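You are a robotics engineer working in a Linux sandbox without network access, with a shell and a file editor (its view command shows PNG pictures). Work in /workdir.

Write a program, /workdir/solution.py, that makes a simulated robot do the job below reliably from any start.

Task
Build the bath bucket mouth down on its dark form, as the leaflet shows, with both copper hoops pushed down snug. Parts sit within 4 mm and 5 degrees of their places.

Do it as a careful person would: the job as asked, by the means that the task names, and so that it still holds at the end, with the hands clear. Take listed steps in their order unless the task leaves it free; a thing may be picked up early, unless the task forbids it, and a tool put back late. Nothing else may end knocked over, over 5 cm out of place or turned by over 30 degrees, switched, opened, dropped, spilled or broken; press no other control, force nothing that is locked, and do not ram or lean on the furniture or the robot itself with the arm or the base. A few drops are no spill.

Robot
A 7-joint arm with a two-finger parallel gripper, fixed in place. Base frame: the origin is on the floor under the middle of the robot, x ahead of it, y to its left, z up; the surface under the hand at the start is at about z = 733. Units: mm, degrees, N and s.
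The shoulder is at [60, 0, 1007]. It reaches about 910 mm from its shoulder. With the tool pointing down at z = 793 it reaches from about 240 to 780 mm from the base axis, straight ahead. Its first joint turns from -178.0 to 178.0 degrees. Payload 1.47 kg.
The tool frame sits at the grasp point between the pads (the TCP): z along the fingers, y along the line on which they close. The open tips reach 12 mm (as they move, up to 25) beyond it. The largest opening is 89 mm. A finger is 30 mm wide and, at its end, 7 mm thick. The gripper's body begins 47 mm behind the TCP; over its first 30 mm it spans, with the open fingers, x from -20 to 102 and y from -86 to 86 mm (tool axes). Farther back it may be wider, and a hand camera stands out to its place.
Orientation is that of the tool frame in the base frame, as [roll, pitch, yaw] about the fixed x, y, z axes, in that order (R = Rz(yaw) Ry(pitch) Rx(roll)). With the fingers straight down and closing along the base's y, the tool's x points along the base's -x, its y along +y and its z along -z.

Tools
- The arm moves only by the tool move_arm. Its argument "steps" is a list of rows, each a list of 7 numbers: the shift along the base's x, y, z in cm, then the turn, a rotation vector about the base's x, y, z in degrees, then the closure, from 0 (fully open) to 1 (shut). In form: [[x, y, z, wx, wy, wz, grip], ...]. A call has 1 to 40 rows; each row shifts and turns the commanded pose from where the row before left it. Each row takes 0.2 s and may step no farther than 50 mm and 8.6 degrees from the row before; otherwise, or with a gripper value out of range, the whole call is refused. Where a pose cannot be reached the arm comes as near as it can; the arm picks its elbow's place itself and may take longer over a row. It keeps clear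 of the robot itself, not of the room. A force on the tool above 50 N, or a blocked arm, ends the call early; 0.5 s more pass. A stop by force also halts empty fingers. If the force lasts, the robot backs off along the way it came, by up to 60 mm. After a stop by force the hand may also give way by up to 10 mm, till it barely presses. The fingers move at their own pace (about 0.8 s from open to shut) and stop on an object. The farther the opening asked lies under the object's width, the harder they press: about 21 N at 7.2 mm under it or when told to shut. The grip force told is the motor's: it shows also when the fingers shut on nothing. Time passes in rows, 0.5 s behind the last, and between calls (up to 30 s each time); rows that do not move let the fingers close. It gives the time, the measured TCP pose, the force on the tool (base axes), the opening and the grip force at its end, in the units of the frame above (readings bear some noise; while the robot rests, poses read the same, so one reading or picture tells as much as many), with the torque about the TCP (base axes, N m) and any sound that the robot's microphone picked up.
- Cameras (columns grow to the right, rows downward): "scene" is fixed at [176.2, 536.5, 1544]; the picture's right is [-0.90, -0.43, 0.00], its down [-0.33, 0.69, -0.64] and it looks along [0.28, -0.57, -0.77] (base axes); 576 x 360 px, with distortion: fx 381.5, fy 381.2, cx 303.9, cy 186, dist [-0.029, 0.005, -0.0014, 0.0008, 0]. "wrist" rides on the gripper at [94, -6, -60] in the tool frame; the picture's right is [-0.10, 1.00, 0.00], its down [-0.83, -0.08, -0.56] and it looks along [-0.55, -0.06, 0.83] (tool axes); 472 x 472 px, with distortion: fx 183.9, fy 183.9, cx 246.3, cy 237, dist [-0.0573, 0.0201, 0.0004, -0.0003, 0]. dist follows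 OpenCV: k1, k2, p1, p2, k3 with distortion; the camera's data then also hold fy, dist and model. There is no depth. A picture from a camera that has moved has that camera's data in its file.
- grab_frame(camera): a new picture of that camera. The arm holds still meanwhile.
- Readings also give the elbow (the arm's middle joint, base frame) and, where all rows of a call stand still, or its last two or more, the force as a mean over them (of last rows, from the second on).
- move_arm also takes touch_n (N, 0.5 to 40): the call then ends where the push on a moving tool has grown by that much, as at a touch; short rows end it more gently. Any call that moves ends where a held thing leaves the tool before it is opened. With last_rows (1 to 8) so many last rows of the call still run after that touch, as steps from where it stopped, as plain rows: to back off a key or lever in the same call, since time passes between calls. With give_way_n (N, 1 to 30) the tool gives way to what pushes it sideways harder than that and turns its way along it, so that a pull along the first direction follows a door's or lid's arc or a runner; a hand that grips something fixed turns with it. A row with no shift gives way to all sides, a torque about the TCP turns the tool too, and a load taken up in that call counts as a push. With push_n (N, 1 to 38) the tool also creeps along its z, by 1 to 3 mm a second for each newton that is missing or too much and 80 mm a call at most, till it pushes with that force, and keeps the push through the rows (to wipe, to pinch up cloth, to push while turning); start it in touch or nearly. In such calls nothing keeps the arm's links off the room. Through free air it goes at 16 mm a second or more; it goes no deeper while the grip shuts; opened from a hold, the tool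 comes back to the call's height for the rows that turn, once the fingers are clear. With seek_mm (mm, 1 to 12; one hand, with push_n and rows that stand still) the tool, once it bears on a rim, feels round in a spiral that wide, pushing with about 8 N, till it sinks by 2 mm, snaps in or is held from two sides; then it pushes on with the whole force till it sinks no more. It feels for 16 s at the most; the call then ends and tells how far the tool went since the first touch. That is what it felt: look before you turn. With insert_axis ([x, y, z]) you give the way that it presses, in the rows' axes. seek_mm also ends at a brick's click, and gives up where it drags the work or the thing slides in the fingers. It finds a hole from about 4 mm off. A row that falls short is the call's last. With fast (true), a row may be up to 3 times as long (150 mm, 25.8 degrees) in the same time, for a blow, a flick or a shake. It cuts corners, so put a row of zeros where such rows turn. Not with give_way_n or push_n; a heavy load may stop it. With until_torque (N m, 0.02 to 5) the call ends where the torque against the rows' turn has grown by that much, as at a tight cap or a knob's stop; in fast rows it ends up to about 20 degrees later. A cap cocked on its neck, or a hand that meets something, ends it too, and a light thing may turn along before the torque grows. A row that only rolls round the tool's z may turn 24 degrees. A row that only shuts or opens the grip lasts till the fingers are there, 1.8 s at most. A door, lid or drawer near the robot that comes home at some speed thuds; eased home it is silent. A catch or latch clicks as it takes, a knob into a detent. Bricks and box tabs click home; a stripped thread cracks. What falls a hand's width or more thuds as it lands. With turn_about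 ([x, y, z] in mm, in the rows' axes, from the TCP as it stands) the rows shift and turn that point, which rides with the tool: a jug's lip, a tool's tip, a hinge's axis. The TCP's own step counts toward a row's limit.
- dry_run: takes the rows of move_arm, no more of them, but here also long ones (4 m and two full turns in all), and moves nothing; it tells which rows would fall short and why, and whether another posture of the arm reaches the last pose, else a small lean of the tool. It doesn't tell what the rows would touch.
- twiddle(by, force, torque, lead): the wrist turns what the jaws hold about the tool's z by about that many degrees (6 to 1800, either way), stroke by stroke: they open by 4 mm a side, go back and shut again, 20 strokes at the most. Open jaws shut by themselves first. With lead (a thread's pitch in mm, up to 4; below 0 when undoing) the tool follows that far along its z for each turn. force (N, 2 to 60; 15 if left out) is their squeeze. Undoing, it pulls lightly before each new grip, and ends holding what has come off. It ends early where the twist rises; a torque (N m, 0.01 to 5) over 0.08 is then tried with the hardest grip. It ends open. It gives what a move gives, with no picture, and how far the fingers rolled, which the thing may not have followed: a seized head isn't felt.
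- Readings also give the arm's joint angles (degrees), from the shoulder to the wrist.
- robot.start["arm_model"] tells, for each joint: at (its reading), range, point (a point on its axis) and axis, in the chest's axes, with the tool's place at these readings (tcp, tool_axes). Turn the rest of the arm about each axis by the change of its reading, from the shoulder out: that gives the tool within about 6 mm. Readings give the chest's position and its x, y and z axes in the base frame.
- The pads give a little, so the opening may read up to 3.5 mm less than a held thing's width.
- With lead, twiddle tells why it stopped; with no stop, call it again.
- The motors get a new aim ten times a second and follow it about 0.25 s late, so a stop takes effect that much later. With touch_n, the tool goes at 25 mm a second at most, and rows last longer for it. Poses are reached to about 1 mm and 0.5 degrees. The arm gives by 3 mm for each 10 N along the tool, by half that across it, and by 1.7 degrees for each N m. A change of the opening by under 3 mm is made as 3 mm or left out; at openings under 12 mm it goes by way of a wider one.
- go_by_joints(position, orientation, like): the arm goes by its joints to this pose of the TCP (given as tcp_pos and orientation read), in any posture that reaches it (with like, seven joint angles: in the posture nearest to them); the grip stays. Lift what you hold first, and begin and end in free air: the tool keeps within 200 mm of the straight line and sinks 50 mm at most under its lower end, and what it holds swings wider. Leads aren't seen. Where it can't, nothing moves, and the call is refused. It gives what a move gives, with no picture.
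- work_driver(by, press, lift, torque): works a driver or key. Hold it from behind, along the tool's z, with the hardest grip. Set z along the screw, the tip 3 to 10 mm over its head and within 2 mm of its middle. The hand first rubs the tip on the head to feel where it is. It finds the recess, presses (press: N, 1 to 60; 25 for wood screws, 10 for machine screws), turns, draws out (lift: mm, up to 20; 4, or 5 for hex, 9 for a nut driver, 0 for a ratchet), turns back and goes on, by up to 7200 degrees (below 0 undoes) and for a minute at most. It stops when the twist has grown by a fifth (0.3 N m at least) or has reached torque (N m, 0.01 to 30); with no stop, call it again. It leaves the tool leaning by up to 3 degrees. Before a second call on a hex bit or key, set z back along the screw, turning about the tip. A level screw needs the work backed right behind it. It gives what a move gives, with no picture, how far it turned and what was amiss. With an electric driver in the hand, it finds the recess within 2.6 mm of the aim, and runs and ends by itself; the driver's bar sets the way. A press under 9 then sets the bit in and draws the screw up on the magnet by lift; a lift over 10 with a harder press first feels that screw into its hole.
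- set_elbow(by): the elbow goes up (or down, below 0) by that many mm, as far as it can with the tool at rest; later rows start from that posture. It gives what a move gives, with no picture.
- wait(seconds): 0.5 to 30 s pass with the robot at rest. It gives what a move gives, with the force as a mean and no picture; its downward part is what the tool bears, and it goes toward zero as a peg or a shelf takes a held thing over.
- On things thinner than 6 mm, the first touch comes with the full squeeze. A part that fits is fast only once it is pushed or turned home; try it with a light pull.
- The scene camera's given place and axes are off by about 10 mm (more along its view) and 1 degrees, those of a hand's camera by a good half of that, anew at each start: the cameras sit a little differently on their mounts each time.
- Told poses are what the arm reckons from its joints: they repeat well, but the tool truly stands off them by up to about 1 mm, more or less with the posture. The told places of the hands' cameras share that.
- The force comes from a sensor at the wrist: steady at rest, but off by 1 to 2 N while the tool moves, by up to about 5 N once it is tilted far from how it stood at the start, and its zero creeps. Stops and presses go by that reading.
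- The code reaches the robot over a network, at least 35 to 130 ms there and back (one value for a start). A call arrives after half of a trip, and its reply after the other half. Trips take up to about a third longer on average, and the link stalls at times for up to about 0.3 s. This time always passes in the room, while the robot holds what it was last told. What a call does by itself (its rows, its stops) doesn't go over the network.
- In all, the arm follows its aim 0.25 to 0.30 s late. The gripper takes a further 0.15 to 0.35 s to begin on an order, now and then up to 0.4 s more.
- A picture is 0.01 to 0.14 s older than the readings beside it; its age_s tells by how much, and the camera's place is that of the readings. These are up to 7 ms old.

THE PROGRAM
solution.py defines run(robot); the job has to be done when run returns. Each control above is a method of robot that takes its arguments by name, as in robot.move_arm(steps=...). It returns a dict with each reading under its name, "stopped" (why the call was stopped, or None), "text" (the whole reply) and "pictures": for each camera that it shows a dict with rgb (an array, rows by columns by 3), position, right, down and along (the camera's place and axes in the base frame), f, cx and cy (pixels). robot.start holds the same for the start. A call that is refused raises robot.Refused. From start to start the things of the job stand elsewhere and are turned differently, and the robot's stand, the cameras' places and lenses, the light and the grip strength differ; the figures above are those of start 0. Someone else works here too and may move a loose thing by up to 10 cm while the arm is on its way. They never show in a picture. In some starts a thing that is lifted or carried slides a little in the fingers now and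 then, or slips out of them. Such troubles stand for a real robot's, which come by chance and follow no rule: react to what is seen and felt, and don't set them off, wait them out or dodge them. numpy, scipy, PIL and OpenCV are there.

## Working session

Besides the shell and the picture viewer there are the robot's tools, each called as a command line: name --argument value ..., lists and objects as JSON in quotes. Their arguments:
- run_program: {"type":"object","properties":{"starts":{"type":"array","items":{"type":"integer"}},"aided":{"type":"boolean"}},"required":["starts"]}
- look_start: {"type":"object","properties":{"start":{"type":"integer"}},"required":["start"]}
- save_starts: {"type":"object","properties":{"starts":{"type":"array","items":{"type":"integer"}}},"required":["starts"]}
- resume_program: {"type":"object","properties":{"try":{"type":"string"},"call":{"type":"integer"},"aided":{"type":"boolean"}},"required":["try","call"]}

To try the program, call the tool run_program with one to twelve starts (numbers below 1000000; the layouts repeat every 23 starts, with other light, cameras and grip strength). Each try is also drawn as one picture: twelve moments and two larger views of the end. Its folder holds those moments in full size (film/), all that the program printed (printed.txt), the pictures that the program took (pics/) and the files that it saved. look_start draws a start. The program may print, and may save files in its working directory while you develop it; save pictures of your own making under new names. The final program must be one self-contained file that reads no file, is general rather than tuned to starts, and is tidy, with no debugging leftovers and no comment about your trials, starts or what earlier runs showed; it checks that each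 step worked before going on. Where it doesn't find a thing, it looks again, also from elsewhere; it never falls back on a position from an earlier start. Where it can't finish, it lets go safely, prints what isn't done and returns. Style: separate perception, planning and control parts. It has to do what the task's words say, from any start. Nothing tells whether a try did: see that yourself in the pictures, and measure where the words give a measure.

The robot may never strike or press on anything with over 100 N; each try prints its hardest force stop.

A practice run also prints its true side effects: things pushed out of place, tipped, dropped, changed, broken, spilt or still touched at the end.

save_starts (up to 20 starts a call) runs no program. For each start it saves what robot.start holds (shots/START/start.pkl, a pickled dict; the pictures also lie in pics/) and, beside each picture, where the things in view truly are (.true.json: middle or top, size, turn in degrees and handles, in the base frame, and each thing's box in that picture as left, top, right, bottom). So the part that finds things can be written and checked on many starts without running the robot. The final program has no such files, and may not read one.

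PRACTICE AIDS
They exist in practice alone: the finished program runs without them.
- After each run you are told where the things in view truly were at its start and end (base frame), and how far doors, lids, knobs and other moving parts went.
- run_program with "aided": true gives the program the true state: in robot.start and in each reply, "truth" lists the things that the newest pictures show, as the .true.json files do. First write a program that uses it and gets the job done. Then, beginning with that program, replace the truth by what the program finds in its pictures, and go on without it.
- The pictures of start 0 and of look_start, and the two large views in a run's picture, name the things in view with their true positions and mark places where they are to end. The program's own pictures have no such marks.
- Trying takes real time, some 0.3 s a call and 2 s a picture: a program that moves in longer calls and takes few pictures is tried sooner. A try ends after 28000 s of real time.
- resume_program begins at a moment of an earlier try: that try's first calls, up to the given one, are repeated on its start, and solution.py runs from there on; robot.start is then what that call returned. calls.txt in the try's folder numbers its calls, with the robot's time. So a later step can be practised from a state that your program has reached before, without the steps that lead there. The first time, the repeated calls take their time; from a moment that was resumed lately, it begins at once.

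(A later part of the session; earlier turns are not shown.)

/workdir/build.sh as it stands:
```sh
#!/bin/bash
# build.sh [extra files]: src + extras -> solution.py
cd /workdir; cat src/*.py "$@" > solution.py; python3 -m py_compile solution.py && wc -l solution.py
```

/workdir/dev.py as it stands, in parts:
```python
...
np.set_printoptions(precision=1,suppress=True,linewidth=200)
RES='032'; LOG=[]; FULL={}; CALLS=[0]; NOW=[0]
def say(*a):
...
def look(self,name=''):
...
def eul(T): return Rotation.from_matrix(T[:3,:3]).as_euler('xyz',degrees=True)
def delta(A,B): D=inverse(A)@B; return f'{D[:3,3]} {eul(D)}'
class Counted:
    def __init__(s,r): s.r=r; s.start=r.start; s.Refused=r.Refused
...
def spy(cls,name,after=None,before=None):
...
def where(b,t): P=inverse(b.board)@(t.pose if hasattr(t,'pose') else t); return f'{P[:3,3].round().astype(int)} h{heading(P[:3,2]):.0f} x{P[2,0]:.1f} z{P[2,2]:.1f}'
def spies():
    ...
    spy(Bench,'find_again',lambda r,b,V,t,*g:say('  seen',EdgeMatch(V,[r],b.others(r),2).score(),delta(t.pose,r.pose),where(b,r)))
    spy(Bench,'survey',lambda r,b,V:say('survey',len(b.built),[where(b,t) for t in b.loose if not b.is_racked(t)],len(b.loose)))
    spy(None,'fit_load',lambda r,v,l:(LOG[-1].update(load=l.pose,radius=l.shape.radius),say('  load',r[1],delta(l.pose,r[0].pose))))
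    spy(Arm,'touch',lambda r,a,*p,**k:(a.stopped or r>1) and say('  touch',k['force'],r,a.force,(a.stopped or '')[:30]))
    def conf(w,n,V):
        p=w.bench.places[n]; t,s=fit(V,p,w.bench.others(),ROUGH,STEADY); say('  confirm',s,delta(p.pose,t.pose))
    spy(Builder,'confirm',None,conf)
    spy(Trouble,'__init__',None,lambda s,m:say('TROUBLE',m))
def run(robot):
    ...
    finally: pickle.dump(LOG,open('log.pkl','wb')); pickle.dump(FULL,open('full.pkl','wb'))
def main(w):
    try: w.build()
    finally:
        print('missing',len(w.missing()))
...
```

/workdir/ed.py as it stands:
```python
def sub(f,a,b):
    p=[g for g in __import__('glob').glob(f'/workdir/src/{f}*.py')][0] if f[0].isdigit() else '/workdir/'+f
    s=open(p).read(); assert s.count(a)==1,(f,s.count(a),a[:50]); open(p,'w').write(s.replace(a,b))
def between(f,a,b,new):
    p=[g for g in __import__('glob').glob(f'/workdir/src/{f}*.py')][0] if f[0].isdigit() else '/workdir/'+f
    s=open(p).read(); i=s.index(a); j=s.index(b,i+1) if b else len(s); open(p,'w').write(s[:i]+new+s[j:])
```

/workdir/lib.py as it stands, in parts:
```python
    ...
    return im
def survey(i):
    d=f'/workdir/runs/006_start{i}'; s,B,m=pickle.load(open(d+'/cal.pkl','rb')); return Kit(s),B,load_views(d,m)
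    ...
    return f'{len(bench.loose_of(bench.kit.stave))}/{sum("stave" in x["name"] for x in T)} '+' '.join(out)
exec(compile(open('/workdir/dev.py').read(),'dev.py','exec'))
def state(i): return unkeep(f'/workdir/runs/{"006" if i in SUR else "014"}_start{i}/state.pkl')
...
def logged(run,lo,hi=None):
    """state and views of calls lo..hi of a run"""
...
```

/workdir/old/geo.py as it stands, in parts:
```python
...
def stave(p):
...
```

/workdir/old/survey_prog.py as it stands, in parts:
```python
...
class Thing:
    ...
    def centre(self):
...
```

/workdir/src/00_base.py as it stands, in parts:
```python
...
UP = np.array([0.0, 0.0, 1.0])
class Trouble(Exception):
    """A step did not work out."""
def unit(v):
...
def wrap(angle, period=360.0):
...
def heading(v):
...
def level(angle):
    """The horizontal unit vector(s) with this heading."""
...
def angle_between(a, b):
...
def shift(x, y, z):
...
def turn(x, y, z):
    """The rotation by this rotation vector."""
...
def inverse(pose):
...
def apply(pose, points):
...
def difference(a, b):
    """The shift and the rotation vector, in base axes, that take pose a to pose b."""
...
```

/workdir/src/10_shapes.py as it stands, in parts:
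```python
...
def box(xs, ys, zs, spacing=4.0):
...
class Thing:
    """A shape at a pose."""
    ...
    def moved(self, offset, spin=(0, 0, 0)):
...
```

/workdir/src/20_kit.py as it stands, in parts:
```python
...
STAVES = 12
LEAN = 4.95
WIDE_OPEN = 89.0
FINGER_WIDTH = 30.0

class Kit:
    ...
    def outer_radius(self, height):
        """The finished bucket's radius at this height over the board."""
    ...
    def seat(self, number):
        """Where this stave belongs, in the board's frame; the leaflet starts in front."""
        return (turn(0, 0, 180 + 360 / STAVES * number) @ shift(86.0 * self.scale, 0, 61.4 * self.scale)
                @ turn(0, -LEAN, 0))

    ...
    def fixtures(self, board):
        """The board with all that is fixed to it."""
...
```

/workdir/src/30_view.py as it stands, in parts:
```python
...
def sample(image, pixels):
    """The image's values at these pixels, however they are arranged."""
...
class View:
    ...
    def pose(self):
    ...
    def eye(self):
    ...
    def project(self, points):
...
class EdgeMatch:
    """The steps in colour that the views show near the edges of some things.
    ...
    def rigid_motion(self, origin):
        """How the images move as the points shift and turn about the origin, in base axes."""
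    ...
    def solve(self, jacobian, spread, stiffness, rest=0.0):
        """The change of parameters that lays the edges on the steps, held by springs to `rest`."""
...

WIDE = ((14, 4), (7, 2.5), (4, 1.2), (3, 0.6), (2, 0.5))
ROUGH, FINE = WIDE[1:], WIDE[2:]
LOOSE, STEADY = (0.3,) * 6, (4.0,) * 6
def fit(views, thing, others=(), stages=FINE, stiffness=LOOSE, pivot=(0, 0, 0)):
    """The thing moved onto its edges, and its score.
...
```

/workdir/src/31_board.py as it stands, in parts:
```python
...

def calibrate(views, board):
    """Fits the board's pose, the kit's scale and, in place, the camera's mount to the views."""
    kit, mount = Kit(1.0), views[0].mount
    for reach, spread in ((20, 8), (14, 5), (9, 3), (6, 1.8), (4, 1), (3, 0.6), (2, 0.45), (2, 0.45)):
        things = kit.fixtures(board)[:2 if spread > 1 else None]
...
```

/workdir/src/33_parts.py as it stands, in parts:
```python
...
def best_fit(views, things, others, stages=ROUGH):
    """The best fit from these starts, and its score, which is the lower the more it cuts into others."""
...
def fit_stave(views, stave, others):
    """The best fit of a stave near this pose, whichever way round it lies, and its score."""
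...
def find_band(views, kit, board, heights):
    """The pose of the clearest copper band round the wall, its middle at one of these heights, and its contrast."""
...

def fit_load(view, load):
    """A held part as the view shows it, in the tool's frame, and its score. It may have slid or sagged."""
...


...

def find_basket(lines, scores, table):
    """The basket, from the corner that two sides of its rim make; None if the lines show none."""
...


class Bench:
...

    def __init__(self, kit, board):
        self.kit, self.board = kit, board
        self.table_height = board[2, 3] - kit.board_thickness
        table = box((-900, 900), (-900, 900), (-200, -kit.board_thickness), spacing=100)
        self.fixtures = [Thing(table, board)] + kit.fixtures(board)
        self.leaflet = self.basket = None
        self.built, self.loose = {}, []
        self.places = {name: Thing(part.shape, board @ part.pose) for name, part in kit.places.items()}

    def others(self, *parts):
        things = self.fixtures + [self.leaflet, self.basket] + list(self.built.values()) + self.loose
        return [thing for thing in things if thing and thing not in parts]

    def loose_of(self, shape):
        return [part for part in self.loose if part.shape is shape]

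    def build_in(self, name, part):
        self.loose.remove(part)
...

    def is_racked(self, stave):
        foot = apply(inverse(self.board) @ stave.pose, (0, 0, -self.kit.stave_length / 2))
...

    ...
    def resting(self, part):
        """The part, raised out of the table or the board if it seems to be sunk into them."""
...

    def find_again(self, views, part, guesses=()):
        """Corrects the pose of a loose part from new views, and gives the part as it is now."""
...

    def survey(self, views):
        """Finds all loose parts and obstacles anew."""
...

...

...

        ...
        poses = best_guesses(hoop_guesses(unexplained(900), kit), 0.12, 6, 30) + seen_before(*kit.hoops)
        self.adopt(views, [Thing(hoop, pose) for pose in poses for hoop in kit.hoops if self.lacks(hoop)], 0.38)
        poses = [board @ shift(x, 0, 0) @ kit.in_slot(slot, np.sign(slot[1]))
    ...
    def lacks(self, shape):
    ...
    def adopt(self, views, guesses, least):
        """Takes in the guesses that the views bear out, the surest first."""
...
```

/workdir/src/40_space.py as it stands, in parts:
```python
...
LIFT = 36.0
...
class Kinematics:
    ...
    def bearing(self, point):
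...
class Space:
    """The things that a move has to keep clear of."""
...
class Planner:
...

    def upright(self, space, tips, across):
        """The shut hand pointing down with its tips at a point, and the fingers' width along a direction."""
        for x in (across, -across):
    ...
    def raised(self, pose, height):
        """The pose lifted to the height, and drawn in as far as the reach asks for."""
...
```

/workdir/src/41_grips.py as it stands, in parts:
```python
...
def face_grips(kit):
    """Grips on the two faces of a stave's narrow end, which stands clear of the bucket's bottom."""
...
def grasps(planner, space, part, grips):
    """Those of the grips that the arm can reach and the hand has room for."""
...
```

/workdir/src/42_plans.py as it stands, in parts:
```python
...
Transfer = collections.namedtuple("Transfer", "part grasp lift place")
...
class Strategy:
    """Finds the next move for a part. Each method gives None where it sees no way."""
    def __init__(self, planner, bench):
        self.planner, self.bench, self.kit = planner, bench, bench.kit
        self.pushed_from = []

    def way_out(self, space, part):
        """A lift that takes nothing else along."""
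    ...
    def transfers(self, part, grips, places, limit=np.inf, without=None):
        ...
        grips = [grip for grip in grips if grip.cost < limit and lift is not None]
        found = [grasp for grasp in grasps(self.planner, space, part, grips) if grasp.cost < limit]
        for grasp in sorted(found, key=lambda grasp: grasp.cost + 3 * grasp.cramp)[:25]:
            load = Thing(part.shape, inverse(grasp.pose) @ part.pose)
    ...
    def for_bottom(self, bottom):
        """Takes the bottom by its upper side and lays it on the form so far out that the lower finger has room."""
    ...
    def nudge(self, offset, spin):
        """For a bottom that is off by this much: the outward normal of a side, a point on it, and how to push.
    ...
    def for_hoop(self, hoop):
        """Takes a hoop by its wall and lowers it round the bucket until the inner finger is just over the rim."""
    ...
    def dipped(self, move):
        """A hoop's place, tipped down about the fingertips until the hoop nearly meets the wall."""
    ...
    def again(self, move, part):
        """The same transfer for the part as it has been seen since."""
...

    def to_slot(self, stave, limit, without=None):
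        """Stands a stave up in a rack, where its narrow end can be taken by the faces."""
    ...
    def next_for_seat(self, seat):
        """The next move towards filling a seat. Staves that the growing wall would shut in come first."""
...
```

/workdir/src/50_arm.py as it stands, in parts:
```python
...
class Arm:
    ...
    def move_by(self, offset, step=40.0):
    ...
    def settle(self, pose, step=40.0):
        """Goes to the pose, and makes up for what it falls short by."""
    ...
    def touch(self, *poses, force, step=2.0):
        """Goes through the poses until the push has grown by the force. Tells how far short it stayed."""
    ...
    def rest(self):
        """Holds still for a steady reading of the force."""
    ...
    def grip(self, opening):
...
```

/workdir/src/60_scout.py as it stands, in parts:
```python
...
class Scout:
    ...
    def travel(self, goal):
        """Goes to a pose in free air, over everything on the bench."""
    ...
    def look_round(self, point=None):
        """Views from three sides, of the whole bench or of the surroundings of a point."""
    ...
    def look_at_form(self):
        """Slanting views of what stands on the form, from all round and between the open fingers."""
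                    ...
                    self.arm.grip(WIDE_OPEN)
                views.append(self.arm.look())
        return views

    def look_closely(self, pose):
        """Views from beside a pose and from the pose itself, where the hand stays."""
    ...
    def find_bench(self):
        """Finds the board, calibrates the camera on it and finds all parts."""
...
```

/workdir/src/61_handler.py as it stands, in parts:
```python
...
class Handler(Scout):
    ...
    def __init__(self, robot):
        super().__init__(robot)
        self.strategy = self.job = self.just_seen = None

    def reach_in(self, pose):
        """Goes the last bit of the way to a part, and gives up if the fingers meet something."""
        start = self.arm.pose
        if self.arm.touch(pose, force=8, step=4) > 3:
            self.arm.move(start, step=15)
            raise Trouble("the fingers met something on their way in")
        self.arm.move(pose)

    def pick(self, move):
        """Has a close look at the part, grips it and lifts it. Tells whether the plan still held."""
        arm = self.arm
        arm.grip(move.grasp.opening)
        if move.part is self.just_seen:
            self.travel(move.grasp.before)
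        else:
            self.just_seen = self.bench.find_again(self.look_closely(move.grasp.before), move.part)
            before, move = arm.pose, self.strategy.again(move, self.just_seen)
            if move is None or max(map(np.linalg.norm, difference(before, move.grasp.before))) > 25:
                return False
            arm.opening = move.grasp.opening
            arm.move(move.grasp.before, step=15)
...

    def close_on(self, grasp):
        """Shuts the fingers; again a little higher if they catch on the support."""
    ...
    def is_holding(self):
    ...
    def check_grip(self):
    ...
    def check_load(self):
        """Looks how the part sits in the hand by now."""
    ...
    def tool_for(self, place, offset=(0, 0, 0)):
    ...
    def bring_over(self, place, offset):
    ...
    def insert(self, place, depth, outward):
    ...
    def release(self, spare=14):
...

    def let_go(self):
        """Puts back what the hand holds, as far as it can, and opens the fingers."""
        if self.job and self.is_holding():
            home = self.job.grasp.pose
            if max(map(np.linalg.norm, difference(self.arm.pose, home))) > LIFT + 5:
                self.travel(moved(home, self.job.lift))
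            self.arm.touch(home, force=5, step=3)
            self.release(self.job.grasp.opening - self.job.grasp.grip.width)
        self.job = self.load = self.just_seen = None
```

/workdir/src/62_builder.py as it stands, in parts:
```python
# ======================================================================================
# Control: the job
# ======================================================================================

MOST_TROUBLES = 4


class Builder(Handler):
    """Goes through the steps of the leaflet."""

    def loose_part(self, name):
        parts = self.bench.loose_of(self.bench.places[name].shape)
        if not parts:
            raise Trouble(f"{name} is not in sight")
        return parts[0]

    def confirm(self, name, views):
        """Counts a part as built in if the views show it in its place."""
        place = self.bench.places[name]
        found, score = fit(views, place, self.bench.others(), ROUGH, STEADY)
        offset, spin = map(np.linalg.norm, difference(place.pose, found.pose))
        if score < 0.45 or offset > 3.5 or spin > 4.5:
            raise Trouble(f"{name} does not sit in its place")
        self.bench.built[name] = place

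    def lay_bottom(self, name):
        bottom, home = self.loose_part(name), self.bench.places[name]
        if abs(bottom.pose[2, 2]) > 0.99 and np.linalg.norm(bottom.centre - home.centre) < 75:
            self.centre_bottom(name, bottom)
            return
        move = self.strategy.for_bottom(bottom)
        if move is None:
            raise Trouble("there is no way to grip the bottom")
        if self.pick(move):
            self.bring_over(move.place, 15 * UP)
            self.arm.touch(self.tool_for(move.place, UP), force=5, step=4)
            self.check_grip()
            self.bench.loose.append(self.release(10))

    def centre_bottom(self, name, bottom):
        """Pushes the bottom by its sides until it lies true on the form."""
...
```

```bash
cd /workdir && python c.py 032_15 253 257; cat > t4.py <<'E'
from lib import *
for n,cs in ((1,(574,664)),(2,(566,656)),(3,(540,630)),(5,(584,674)),(8,(625,715)),(15,(562,652))):
    c0=[int(l.split()[0]) for l in open(f'runs/032_start{n}/trace.txt') if l.endswith('STEP stave 1\n')][0]; o=[]
    for c in (c0,*cs):
        b,pl,V=logged(f'032_start{n}',c-19,c); R=[]
        for p in list(b.places.values())[1:13]:
            v=max(V,key=lambda v:(v.eye-p.centre)@p.pose[:3,0])
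            F=sample(v.rgb,v.project(apply(p.pose,list(itertools.product([4],(-10,0,10),(-5,5,15)))))).mean(0)
            Lp=np.median(sample(v.rgb,v.project(apply(p.pose,[(10,y,-42.5*b.kit.scale) for y in (-10,0,10)]))),0)
            R.append((F.sum()/Lp.sum(),F[0]-F[2]-(Lp[0]-Lp[2])))
        o+=[np.min(R,0),np.max(R,0)]
    print(n,*o)
E
python t4.py; sed -n 1,16p runs/032_start8/trace.txt | cut -c1-130
```

```text
253 move 8r [ -0.1   3.6 -28.1] [-0.1  0.5 -0.3] g0.73 {'touch_n': 8}
     [575.1 165.6 848.9] [-172.1   -0.1   -4.7] [0.2 0.2 0.5] [-0.1  0.   0. ] [ 13.   19.7   2.7 112.7   9.1  45.1  13.9] 24.0  
254 move 2r [-0.   0.1  0.2] [ 0.   0.  -0.1] g0.73 
     [575.3 164.6 848.9] [-172.3    0.4   -5.2] [0.4 0.  0.1] [-0.   0.1  0. ] [ 13.   20.    2.5 112.3   9.1  45.8  14.4] 24.0  
255 move 2r [0. 0. 0.] [0. 0. 0.] g1.00 
     [575.2 165.8 849.1] [-172.1    0.5   -5. ] [-0.2  2.2  0.6] [0.1 0.  0.1] [ 13.   20.    2.7 112.2   9.3  45.8  14.1] 10.4  
256 move 8r [ 0.  0. 36.] [0. 0. 0.] g1.00 {'touch_n': 10}
     [575.4 165.2 849.7] [-172.1    0.5   -5. ] [0.1 0.3 0.2] [ 0. -0.  0.] [ 12.9  20.    2.6 112.2   9.3  45.9  14.1] 10.4 stopped in row 3: the force on the tool changed by as much as was asked; the commanded pose now lies on the row's line, as far along as the tool got 
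257 move 1r [-0.3  0.5 -0.6] [-0.  -0.6  0.2] g1.00 {'touch_n': 5}
     [575.2 165.6 848.8] [-172.2   -0.1   -4.8] [0.4 0.2 0.7] [-0.1  0.1  0.1] [ 13.1  19.7   2.6 112.9   9.1  45.   14.1] 10.4  
1 [  0.5 -15.8] [ 1.  10.8] [ 1.9 34.3] [ 3.  69.7] [ 1.7 35.3] [ 3.  71.6]
2 [  0.5 -14.8] [ 0.9 10.2] [ 1.8 39.7] [ 3.2 63.6] [ 1.8 38. ] [ 3.1 64.4]
3 [  0.5 -14.1] [ 0.9 10.4] [ 1.7 44.7] [ 2.8 70.2] [ 1.4 36.1] [ 2.8 67.4]
5 [  0.5 -10.4] [1.  9.7] [ 1.9 36.6] [ 2.9 59.2] [ 1.8 35.6] [ 3.  54.2]
8 [  0.5 -11.6] [ 0.9 13.7] [ 1.2 30.3] [ 2.7 60.3] [ 1.3 34. ] [ 2.7 63.1]
15 [  0.5 -16. ] [1.  7.3] [ 1.7 43. ] [ 3.3 68.1] [ 1.5 38.6] [ 3.  74.9]
  56    75   touch 3 7.89 [0.  0.1 0.1] stopped in row 12: the force o
  57    77 survey 0 ['[-60 275  81] h90 x0.5 z0.0', '[-84 309  11] h167 x0.0 z1.0', '[ -91 -274    6] h152 x0.0 z1.0', '[128 368  
  57    77 STEP the bottom
  57    77  pick [-60 275  81] h90 x1.0 z0.0 c0 -> [-13 -22  94] h0 x0.0 z1.0
  63   106   seen 0.83 [ 0.3  0.2 -0. ] [-0.2 -0.  -0.2] [-60 275  81] h90 x1.0 z-0.0
  68   114  picked True 10.0 9.98 [-0.1  0.1 -1. ]
  73   124   load 0.63 [-7.3  3.6 -0.8] [-0.3 -0.6 -4.2]
  76   130 STEP the bottom
  96   151   seen 0.81 [ 2.3  7.6 -0.2] [ 0.1  0.1 -4.8] [ -7 -28  95] h115 x0.0 z1.0
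 125   190   seen 0.83 [-24.9 -13.6   0. ] [  0.    0.  121.5] [-4  0 95] h99 x0.0 z1.0
 154   227   seen 0.83 [ 4.2  0.1 -0.1] [ 0.  0. -0.] [ 1  0 94] h84 x-0.0 z1.0
 183   264   seen 0.81 [-7.  -3.2  0.1] [ 0.  -0.1  2. ] [-7 -2 95] h-179 x0.0 z1.0
 212   296   seen 0.82 [ 6.3  3.2 -0. ] [-0.1  0.1 -0.1] [ 0  1 95] h61 x-0.0 z1.0
 212   296 STEP stave 1
 212   296  pick [  95 -329   53] h93 x0.1 z1.0 c0 -> [-90   0  65] h-0 x0.1 z1.0
 218   308   seen 0.73 [-0.2 -0.  -0.1] [-0.1  0.2 -0. ] [  95 -329   53] h92 x0.1 z1.0
```

```bash
cd /workdir && python - <<'E'
from ed import *
sub('20_kit','turn(0, 0, 180 + 360 / STAVES * number)','turn(0, 0, 180 + SEAT_TURN + 360 / STAVES * number)')
sub('20_kit','LEAN = 4.95\n','LEAN = 4.95\nSEAT_TURN = 1.0\n')
sub('31_board','''def calibrate(views''','''def refind_board(views, kit, board):
    """The board's pose, in case that it has slid on the table."""
    found = []
    for stages, spin in [((), 0), (ROUGH, 0)] + [(COARSE + ROUGH, spin) for spin in (0, -3, 3)]:
        pose = moved(board, 0, spin * UP)
        for reach, spread in stages:
            things = kit.fixtures(pose)[:2 if spread > 1 else None]
            match = EdgeMatch(views, things, things[1:2], reach)
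            x, y, yaw = match.solve(match.rigid_motion(pose[:3, 3])[:, [0, 1, 5]], spread, np.eye(3))
            pose = moved(pose, (x, y, 0), yaw * UP)
        things = kit.fixtures(pose)
        found.append((EdgeMatch(views, things, things[1:2], 2).score() + 0.02 * (not stages), pose))
    return max(found, key=lambda entry: entry[0])[1]


def calibrate(views''')
sub('31_board','in ((20, 8), (14, 5), (9, 3), (6, 1.8)','in COARSE + ((6, 1.8)')
sub('30_view','WIDE = (','COARSE = ((20, 8), (14, 5), (9, 3))\nWIDE = (')
sub('33_parts','''def fit_load(view''','''def bare_seats(views, kit, seats):
    """Those of the seats at which the views show the dark form rather than light wood."""
    faces, lips = {}, []
    spots = [[(x, y, z) for y in (-10, 0, 10)] for x, z in ((4, 5), (10, -42.5 * kit.scale))]
    for seat, view in itertools.product(seats, views):
        if unit(view.eye - seat.centre) @ seat.pose[:3, 0] > 0.3:
            red, _, blue = sample(view.rgb, view.project(apply(seat.pose, spots))).mean(1).T
            faces.setdefault(seat, []).append((red - blue)[0])
            lips.append((red - blue)[1])
    return [seat for seat, warmth in faces.items() if max(warmth) < np.median(lips) + 19]


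def fit_load(view''')
between('33_parts','    def __init__(self, kit, board):','    def others(','''    def __init__(self, kit, board):
        self.kit, self.leaflet, self.basket = kit, None, None
        self.built, self.loose, self.corrections = {}, [], collections.Counter()
        self.set_board(board)

    def set_board(self, board):
        kit, self.board = self.kit, board
        self.table_height = board[2, 3] - kit.board_thickness
        table = box((-900, 900), (-900, 900), (-200, -kit.board_thickness), spacing=100)
        self.fixtures = [Thing(table, board)] + kit.fixtures(board)
        self.places = {name: Thing(part.shape, board @ part.pose) for name, part in kit.places.items()}
        self.built = {name: self.places[name] for name in self.built}

''')
between('33_parts','    def build_in(','    def is_racked(','''    def loose_near(self, name, aside, above):
        """A loose part that stands within so many mm beside and above a place, or None."""
        place = self.places[name]
        for part in self.loose_of(place.shape):
            offset = part.centre - place.centre
            if abs(part.pose[2, 2]) > 0.95 and np.hypot(*offset[:2]) < aside and abs(offset[2]) < above:
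                return part
        return None

    def build_in(self, name, part=None):
        self.loose = [other for other in self.loose if other is not part]
        self.built[name] = self.places[name]

''')
between('33_parts','    def find_again(','    def survey(','''    def refit(self, views, part, guesses=()):
        """The part where the views show it, and its score. It is taken to have stayed unless they tell otherwise."""
        others = self.others(part)
        found, score = fit(views, part, others, ROUGH, STEADY)
        nearby = [part.moved(way * axis) for way in (5, -5, 11, -11) for axis in part.pose[:3, :3].T]
        rival, better = best_fit(views, [part, *nearby, *guesses], others)
        if part.shape is self.kit.stave and part in self.loose:
            rival, better = fit_stave(views, rival, others)
        return (rival, better) if better > score + 0.07 else (found, score)

    def find_again(self, views, part, guesses=()):
        """Corrects the pose of a loose part from new views, and gives the part as it is now."""
        found, score = self.refit(views, part, guesses)
        if score < (0.4 if part.shape in self.kit.hoops else 0.45):
            raise Trouble("a part is not where it was")
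        self.loose[self.loose.index(part)] = found = self.resting(found)
        return found

    def review(self, views):
        """Checks the bucket. Parts out of place count as loose again; gives the names of those that have gone."""
        kit, gone = self.kit, []
        bare = bare_seats(views, kit, [place for place in self.places.values() if place.shape is kit.stave])
        for name, place in reversed(self.places.items()):
            if place.shape in kit.hoops:
                gone += self.review_hoop(views, name)
            elif name in self.built:
                found, score = self.refit(views, place, [place.moved(lift * UP) for lift in (17, 23, 29, 35)])
                offset, spin = map(np.linalg.norm, difference(place.pose, found.pose))
                limit = min(2.6 + 0.5 * self.corrections[name], 4) if place.shape is kit.stave else 4
                if place in bare or score < 0.3:
                    gone.append(name)
                elif offset > limit or spin > limit + 1:
                    self.corrections[name] += 1
                    self.loose.append(found)
                    del self.built[name]
        self.built = {name: part for name, part in self.built.items() if name not in gone}
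        return gone

    def review_hoop(self, views, name):
        """Looks for a hoop round the wall. Gives its name if it was built in and has gone."""
        place, known = self.places[name], self.loose_near(name, 12, 80)
        if name in self.built or known or self.lacks(place.shape):
            height = place.centre[2] - self.board[2, 3]
            heights = np.arange(height - 14, height + 14 if name in self.built else self.kit.rim, 0.5)
            pose, contrast = find_band(views, self.kit, self.board, heights)
            self.loose = [part for part in self.loose if part is not known]
            if contrast < 0.1:
                return [name] * (name in self.built)
            if not (name in self.built and self.is_down(name, pose, 3.5)):
                self.built.pop(name, None)
                self.loose.append(Thing(place.shape, pose))
        return []

    def is_down(self, name, pose, slack):
        """Whether a hoop at this pose is level and as far down as its place, but for the slack."""
        return pose[2, 3] < self.places[name].centre[2] + slack and angle_between(pose[:3, 2], UP) < 2.5 + slack / 2

''')
sub('33_parts','''        self.adopt(views, [Thing(hoop, pose)''','''        poses += [board @ turn(0, 0, side) @ shift(-aside, 0, kit.rim - aside / 2) @ turn(0, -12 - aside / 2, 0)
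                  for side in range(0, 360, 30) for aside in (10, 25) if len(self.built) > STAVES]
        self.adopt(views, [Thing(hoop, pose)''')
# planning
sub('42_plans','        self.pushed_from = []\n','        self.pushed_from, self.failed_at = [], []\n')
sub('42_plans','''        found = [grasp for grasp in grasps(self.planner, space, part, grips) if grasp.cost < limit]
''','''        found = [grasp._replace(cost=grasp.cost + 15 * self.failures(grasp.pose))
                 for grasp in grasps(self.planner, space, part, grips)]
        found = [grasp for grasp in found if grasp.cost < limit]
''')
sub('42_plans','''    def way_out(self''','''    def failures(self, pose):
        """How often a grip at about this pose has gone wrong."""
        return sum(max(map(np.linalg.norm, difference(pose, failed))) < 9 for failed in self.failed_at)

    def way_out(self''')
sub('42_plans','''    def to_slot(self''','''    def along_wall(self, stave, seat):
        """Takes a stave that stands beside its seat, and barely lifts it."""
        found = grasps(self.planner, Space(self.bench.others(stave)), stave, face_grips(self.kit))
        return next((Transfer(stave, grasp, 1.5 * UP, seat) for grasp in found), None)

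    def to_slot(self''')
sub('40_space','''    def upright(self, space, tips, across):
        """The shut hand pointing down with its tips at a point, and the fingers' width along a direction."""''','''    def upright(self, space, tips, across):
        """The shut hand pointing down with its tips at a point, and the fingers' width along a direction."""''')
# control
between('61_handler','''        self.just_seen = None
        self.reach_in''','    def close_on','''        self.just_seen = None
        self.strategy.failed_at.append(move.grasp.pose)
        self.reach_in(move.grasp.pose)
        self.bench.loose.remove(move.part)
        self.job, self.load = move, Thing(move.part.shape, inverse(move.grasp.pose) @ move.part.pose)
        self.close_on(move.grasp)
        self.pull_free(move.lift)
        self.check_grip()
        self.strategy.failed_at.pop()
        return True

    def pull_free(self, lift):
        """Lifts the load gently. Where it binds, the hand gives way sideways and tries again."""
        arm = self.arm
        height = arm.pose[2, 3] + lift[2]
        for _ in range(3):
            if arm.touch(moved(arm.pose, lift * (height - arm.pose[2, 3]) / lift[2]), force=10, step=4) < 10:
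                return
            arm.move_by(0.2 * arm.rest() * (1, 1, 0))
        raise Trouble("a part did not come free")

''')
between('61_handler','    def let_go(self):',None,'''    def let_go(self):
        """Puts back what the hand holds, or else sets it down where it is, and opens the fingers."""
        arm, job = self.arm, self.job
        if job and self.is_holding():
            goal = job.grasp.pose
            try:
                if max(map(np.linalg.norm, difference(arm.pose, goal))) > LIFT + 5:
                    self.travel(moved(goal, job.lift))
            except Trouble:
                goal = moved(arm.pose, (self.bench.table_height - arm.pose[2, 3]) * UP)
            arm.touch(goal, force=5, step=3)
            self.bench.loose.append(self.release(job.grasp.opening - job.grasp.grip.width))
        self.job = self.load = self.just_seen = None


''')
open('/workdir/src/62_builder.py','w').write('''# ======================================================================================
# Control: the job
# ======================================================================================

MOST_STEPS = 120
MOST_TROUBLES = 5
PRESS_SIDES = (45, -135, 135, -45)


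class Builder(Handler):
    """Goes through the steps of the leaflet. Each step brings the next part nearer to its place."""

    def loose_part(self, name):
        parts = self.bench.loose_of(self.bench.places[name].shape)
        if not parts:
            raise Trouble(f"{name} is not in sight")
        return parts[0]

    def inspect(self):
        gone = self.bench.review(self.look_at_form())
        if gone:
            raise Trouble(f"{gone[0]} has gone from the bucket")

    def lay_bottom(self, name):
        on_form = self.bench.loose_near(name, 75, 5)
        if on_form:
            self.centre_bottom(name, on_form)
            return
        move = self.strategy.for_bottom(self.loose_part(name))
        if move is None:
            raise Trouble("there is no way to grip the bottom")
        if self.pick(move):
            self.bring_over(move.place, 15 * UP)
            self.arm.touch(self.tool_for(move.place, UP), force=5, step=4)
            self.check_grip()
            self.bench.loose.append(self.release(10))

    def centre_bottom(self, name, bottom):
        """Pushes the bottom by its sides until it lies true on the form."""
        bench, home = self.bench, self.bench.places[name]
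        for slack in np.linspace(1.2, 2.2, 10):
            bottom = bench.find_again(self.look_at_form(), bottom, [home])
            offset = (bottom.centre - home.centre) * (1, 1, 0)
            spin = wrap(heading(bottom.pose[:3, 0]) - heading(home.pose[:3, 0]), 30)
            if max(np.linalg.norm(offset), abs(spin)) < slack:
                bench.build_in(name, bottom)
                return
            outward, point, stroke = self.strategy.nudge(offset, spin)
            start = self.poise(point + (FINGER_WIDTH / 2 + 4) * outward - 2.2 * UP, outward)
            self.arm.move(moved(start, -4 * outward), step=4)
            self.arm.settle(moved(start, stroke - 4 * outward), step=4)
            self.arm.move_by(5 * outward)
        raise Trouble("the bottom could not be centred")

    def stand_stave(self, name):
        bench, seat = self.bench, self.bench.places[name].pose
        astray = bench.loose_near(name, 20, 45)
        if astray and astray.pose[:3, 0] @ seat[:3, 0] > 0.8 and astray.pose[2, 2] > 0:
            self.right_stave(name, astray)
            return
        move = self.strategy.next_for_seat(seat)
        if move is None:
            raise Trouble("no stave that can be gripped is in sight")
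        if isinstance(move, Push):
            self.push(move)
        elif self.pick(move):
            if move.place is seat:
                self.seat_stave(name)
            else:
                self.put_aside(move)

    def seat_stave(self, name):
        """Stands the held stave in the groove, lets it lean on the form, and looks whether it does."""
        bench, kit, seat = self.bench, self.bench.kit, self.bench.places[name]
        foot = shift(0, 0, -kit.stave_length / 2)
        self.insert(seat.pose @ foot @ shift(-0.6, 0, 0) @ turn(0, 1, 0) @ inverse(foot), kit.lip - kit.floor, 6)
        self.release()
        found, score = fit([self.arm.look()], seat, bench.others(), ROUGH, STEADY)
        bench.build_in(name)
        if score < 0.45 or max(map(np.linalg.norm, difference(seat.pose, found.pose))) > 3 or len(bench.built) > STAVES:
            self.inspect()

    def right_stave(self, name, stave):
        """Presses a stave that has risen back into the groove, or slides one that has shifted back to its seat."""
        arm, bench, seat = self.arm, self.bench, self.bench.places[name]
        out, aside, rise = (stave.centre - seat.centre) @ seat.pose[:3, :3]
        if rise > 2 and np.hypot(out, aside) < 2.5 + rise / 10 and bench.corrections[name] % 2:
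            start = self.poise(apply(stave.pose, (bench.kit.stave_length / 2 + 6) * UP), seat.pose[:3, 0])
            arm.touch(moved(start, -(rise + 9) * seat.pose[:3, 2]), force=25)
            arm.move_by(10 * UP)
        else:
            move = self.strategy.along_wall(stave, seat.pose)
            if move is None:
                raise Trouble(f"there is no way to grip {name}")
            self.just_seen = stave
            self.pick(move)
            arm.touch(self.tool_for(seat.pose, max(rise, 0) * UP + move.lift), force=6, step=1)
            arm.touch(moved(arm.pose, -(max(rise, 0) + 2.5) * UP), force=10)
            self.release()
        bench.build_in(name, stave)
        self.inspect()

    def fit_hoop(self, name):
        if self.bench.loose_near(name, 5, 80):
            self.press_hoop(name)
            return
        arm, move = self.arm, self.strategy.for_hoop(self.loose_part(name))
        if move is None:
            raise Trouble(f"there is no way to grip {name}")
        if not self.pick(move):
            return
        self.bring_over(move.place, 45 * UP)
        for height in (25, 13):
            arm.settle(self.tool_for(move.place, height * UP), step=8)
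            self.check_load()
        arm.settle(self.tool_for(move.place, 9 * UP), step=8)
        arm.touch(self.tool_for(move.place), force=4)
        arm.touch(*between(arm.pose, self.tool_for(self.strategy.dipped(move)), 1, 1), force=4)
        self.release()
        self.inspect()

    def press_hoop(self, name):
        """Pushes a hoop that hangs round the wall down at four sides, and looks how it sits then."""
        bench = self.bench
        hoop, count = bench.loose_near(name, 5, 80), bench.corrections[name]
        bench.corrections[name] += 1
        sides = level(self.kinematics.bearing(hoop.centre) + np.array(PRESS_SIDES))
        for outward in sorted(sides, key=lambda side: side @ hoop.pose[:3, 2]):
            self.press_edge(hoop, bench.places[name], outward, (0.5, 1.2, 0)[count % 3])
        self.inspect()
        hoop = bench.loose_near(name, 5, 80)
        if hoop and bench.is_down(name, hoop.pose, min(0.5 + count, 3)):
            bench.build_in(name, hoop)
        elif count > 4:
            raise Trouble(f"{name} does not go down")

    def press_edge(self, hoop, place, outward, play):
        """Runs the fingertips down the wall, this much off it, onto the hoop's edge, and pushes it home."""
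        arm, kit, origin = self.arm, self.bench.kit, self.bench.board[:3, 3]

        def on_wall(height):
            return origin + (kit.outer_radius(height) + FINGER_WIDTH / 2 + play) * outward + height * UP

        edge, home = ((part.centre - origin)[2] + kit.hoop_height / 2 - kit.hoop_radii.mean() * outward @ part.pose[:3, 2]
                      for part in (hoop, place))
        start = on_wall(edge + 6) + 5 * outward
        poised = self.poise(start, outward)
        arm.settle(moved(poised, on_wall(edge + 5) - start), step=3)
        arm.touch(moved(poised, on_wall(edge - 3) - start), force=3, step=0.7)
        if arm.pose[2, 3] - poised[2, 3] + edge + 6 > home - 1.5:
            arm.touch(moved(poised, on_wall(home - 5) - start), force=25, step=1)
        arm.move_by(5 * outward + 8 * UP)

    def missing(self):
        return [name for name in self.bench.places if name not in self.bench.built]

    def take_stock(self):
        """Finds out anew where everything is."""
        bench, views = self.bench, self.look_round()
        bench.set_board(refind_board(views, bench.kit, bench.board))
        near = self.look_at_form()
        earlier, bench.loose = bench.loose, []
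        bench.review(near)
        bench.survey(views + near, earlier)

    def step(self, name):
        kit = self.bench.kit
        steps = {kit.bottom: self.lay_bottom, kit.stave: self.stand_stave}
        steps.get(self.bench.places[name].shape, self.fit_hoop)(name)

    def build(self):
        """Takes step after step, and takes stock whenever one goes wrong."""
        self.strategy = Strategy(self.planner, self.bench)
        troubles, in_doubt = collections.Counter(), False
        for _ in range(MOST_STEPS):
            try:
                if in_doubt:
                    self.let_go()
                    self.take_stock()
                    in_doubt = False
                if not self.missing():
                    return
                self.step(self.missing()[0])
            except Trouble as trouble:
                print(f"Trouble: {trouble}.")
                in_doubt = True
                troubles[len(self.bench.built)] += 1
                if troubles[len(self.bench.built)] > MOST_TROUBLES:
                    return

    def withdraw(self):
        """Lets go, and raises the hand clear of everything."""
        self.let_go()
        self.arm.move(self.planner.raised(self.arm.pose, self.bench.table_height + 230))


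def run(robot):
    builder = Builder(robot)
    try:
        builder.find_bench()
        builder.build()
        builder.withdraw()
    except Trouble as trouble:
        print(f"Gave up: {trouble}.")
    missing = builder.missing() if builder.bench else ["any part"]
    print(f"Not in place: {', '.join(missing)}." if missing else "The bucket is built, and both hoops are snug.")


''')
between('33_parts','    def survey(self','        lines, scores','''    def survey(self, views, earlier=()):
        """Finds the obstacles, and the parts that are not accounted for; `earlier` tells where they may be."""
        kit, board = self.kit, self.board
''')
E
python - <<'E'
import re
s=open('/workdir/dev.py').read()
a=s.index("    def conf(w,n,V):"); b=s.index("    spy(Trouble")
s=s[:a]+'''    spy(None,'find_band',lambda r,V,k,B,H:say('  band',r[1],'h %.1f'%((r[0][2,3]-B[2,3])-H[0]-14),eul(inverse(B)@r[0])[:2]))
    spy(Bench,'refit',lambda r,b,V,t,*g:t in b.built.values() and REV.append([r[1],*(inverse(t.pose)@r[0].pose)[:3,3]]))
    def rev(r,b,V):
        R=np.array(REV[::-1] or [[0]*4]); REV.clear(); say('  review',len(V),r,len(b.built),R[:,0].min(),'r',R[1:,1].mean(),'t',R[1:,2].mean(),'max',np.abs(R[:,1:]).max(0))
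    spy(Bench,'review',rev)
    spy(None,'refind_board',lambda r,V,k,B:say('  board',delta(B,r)))
'''+s[b:]
s=s.replace("lambda r,b,V:say('survey'","lambda r,b,V,*e:say('survey'").replace("RES='032';","RES='032'; REV=[];")
s=s[:s.index("def main(w):")]+'''def main(w):
    w.build(); w.withdraw(); print('missing',len(w.missing()))
'''
open('/workdir/dev.py','w').write(s)
E
cat > t4.py <<'E'
from lib import *
for n,cs in ((1,(574,664)),(2,(566,656)),(8,(625,715)),(15,(562,652))):
    c0=[int(l.split()[0]) for l in open(f'runs/032_start{n}/trace.txt') if l.endswith('STEP stave 1\n')][0]; o=[]
    for c in (c0,*cs):
        b,pl,V=logged(f'032_start{n}',c-19,c); t0=time.time()
        if c==c0: print(n,len(bare_seats(V,b.kit,list(b.places.values())[1:13]))); continue
        b.loose=[]; print('  ',b.review(V),len(b.built),[where(b,t) for t in b.loose],round(time.time()-t0))
b,pl,V=logged('029_start14',529,546); b.loose=[]; print('  ',b.review(V),len(b.built),[where(b,t) for t in b.loose])
b,pl,V=logged('032_start15',258,305)
for off,sp in (((0,0,0),0),((1,1,0),.2),((12,-9,0),3),((-20,5,0),-6)): t0=time.time(); print(delta(b.board,refind_board(V,b.kit,moved(b.board,off,sp*UP))),round(time.time()-t0))
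E
python t4.py
```

```text
1 12
   [] 13 [] 10
   [] 14 ['[ 0  0 91] h-171 x0.1 z1.0'] 13
2 12
   [] 13 [] 10
   [] 14 ['[ 0  0 89] h0 x-0.0 z1.0'] 13
8 12
   [] 13 [] 11
   [] 14 ['[ 0  0 94] h135 x0.0 z1.0'] 13
15 12
   [] 13 [] 10
   [] 14 ['[ 0  0 88] h172 x0.1 z1.0'] 13
   ['stave 5'] 11 ['[-40  70  99] h-59 x0.1 z1.0']
[0. 0. 0.] [0. 0. 0.] 1
[-0.1  0.   0. ] [0. 0. 0.] 2
[-0.1  0.   0. ] [0. 0. 0.] 1
[-0.1  0.   0. ] [0. 0. 0.] 1
```

```bash
cd /workdir && python - <<'E'
from ed import *
sub('60_scout','''                views.append(self.arm.look())
        return views''','''                views.append(self.arm.look())
        if len(views) < 3:
            raise Trouble("there is no room to look at the form")
        return views''')
E
./build.sh dev.py
```

```text
2304 solution.py
```

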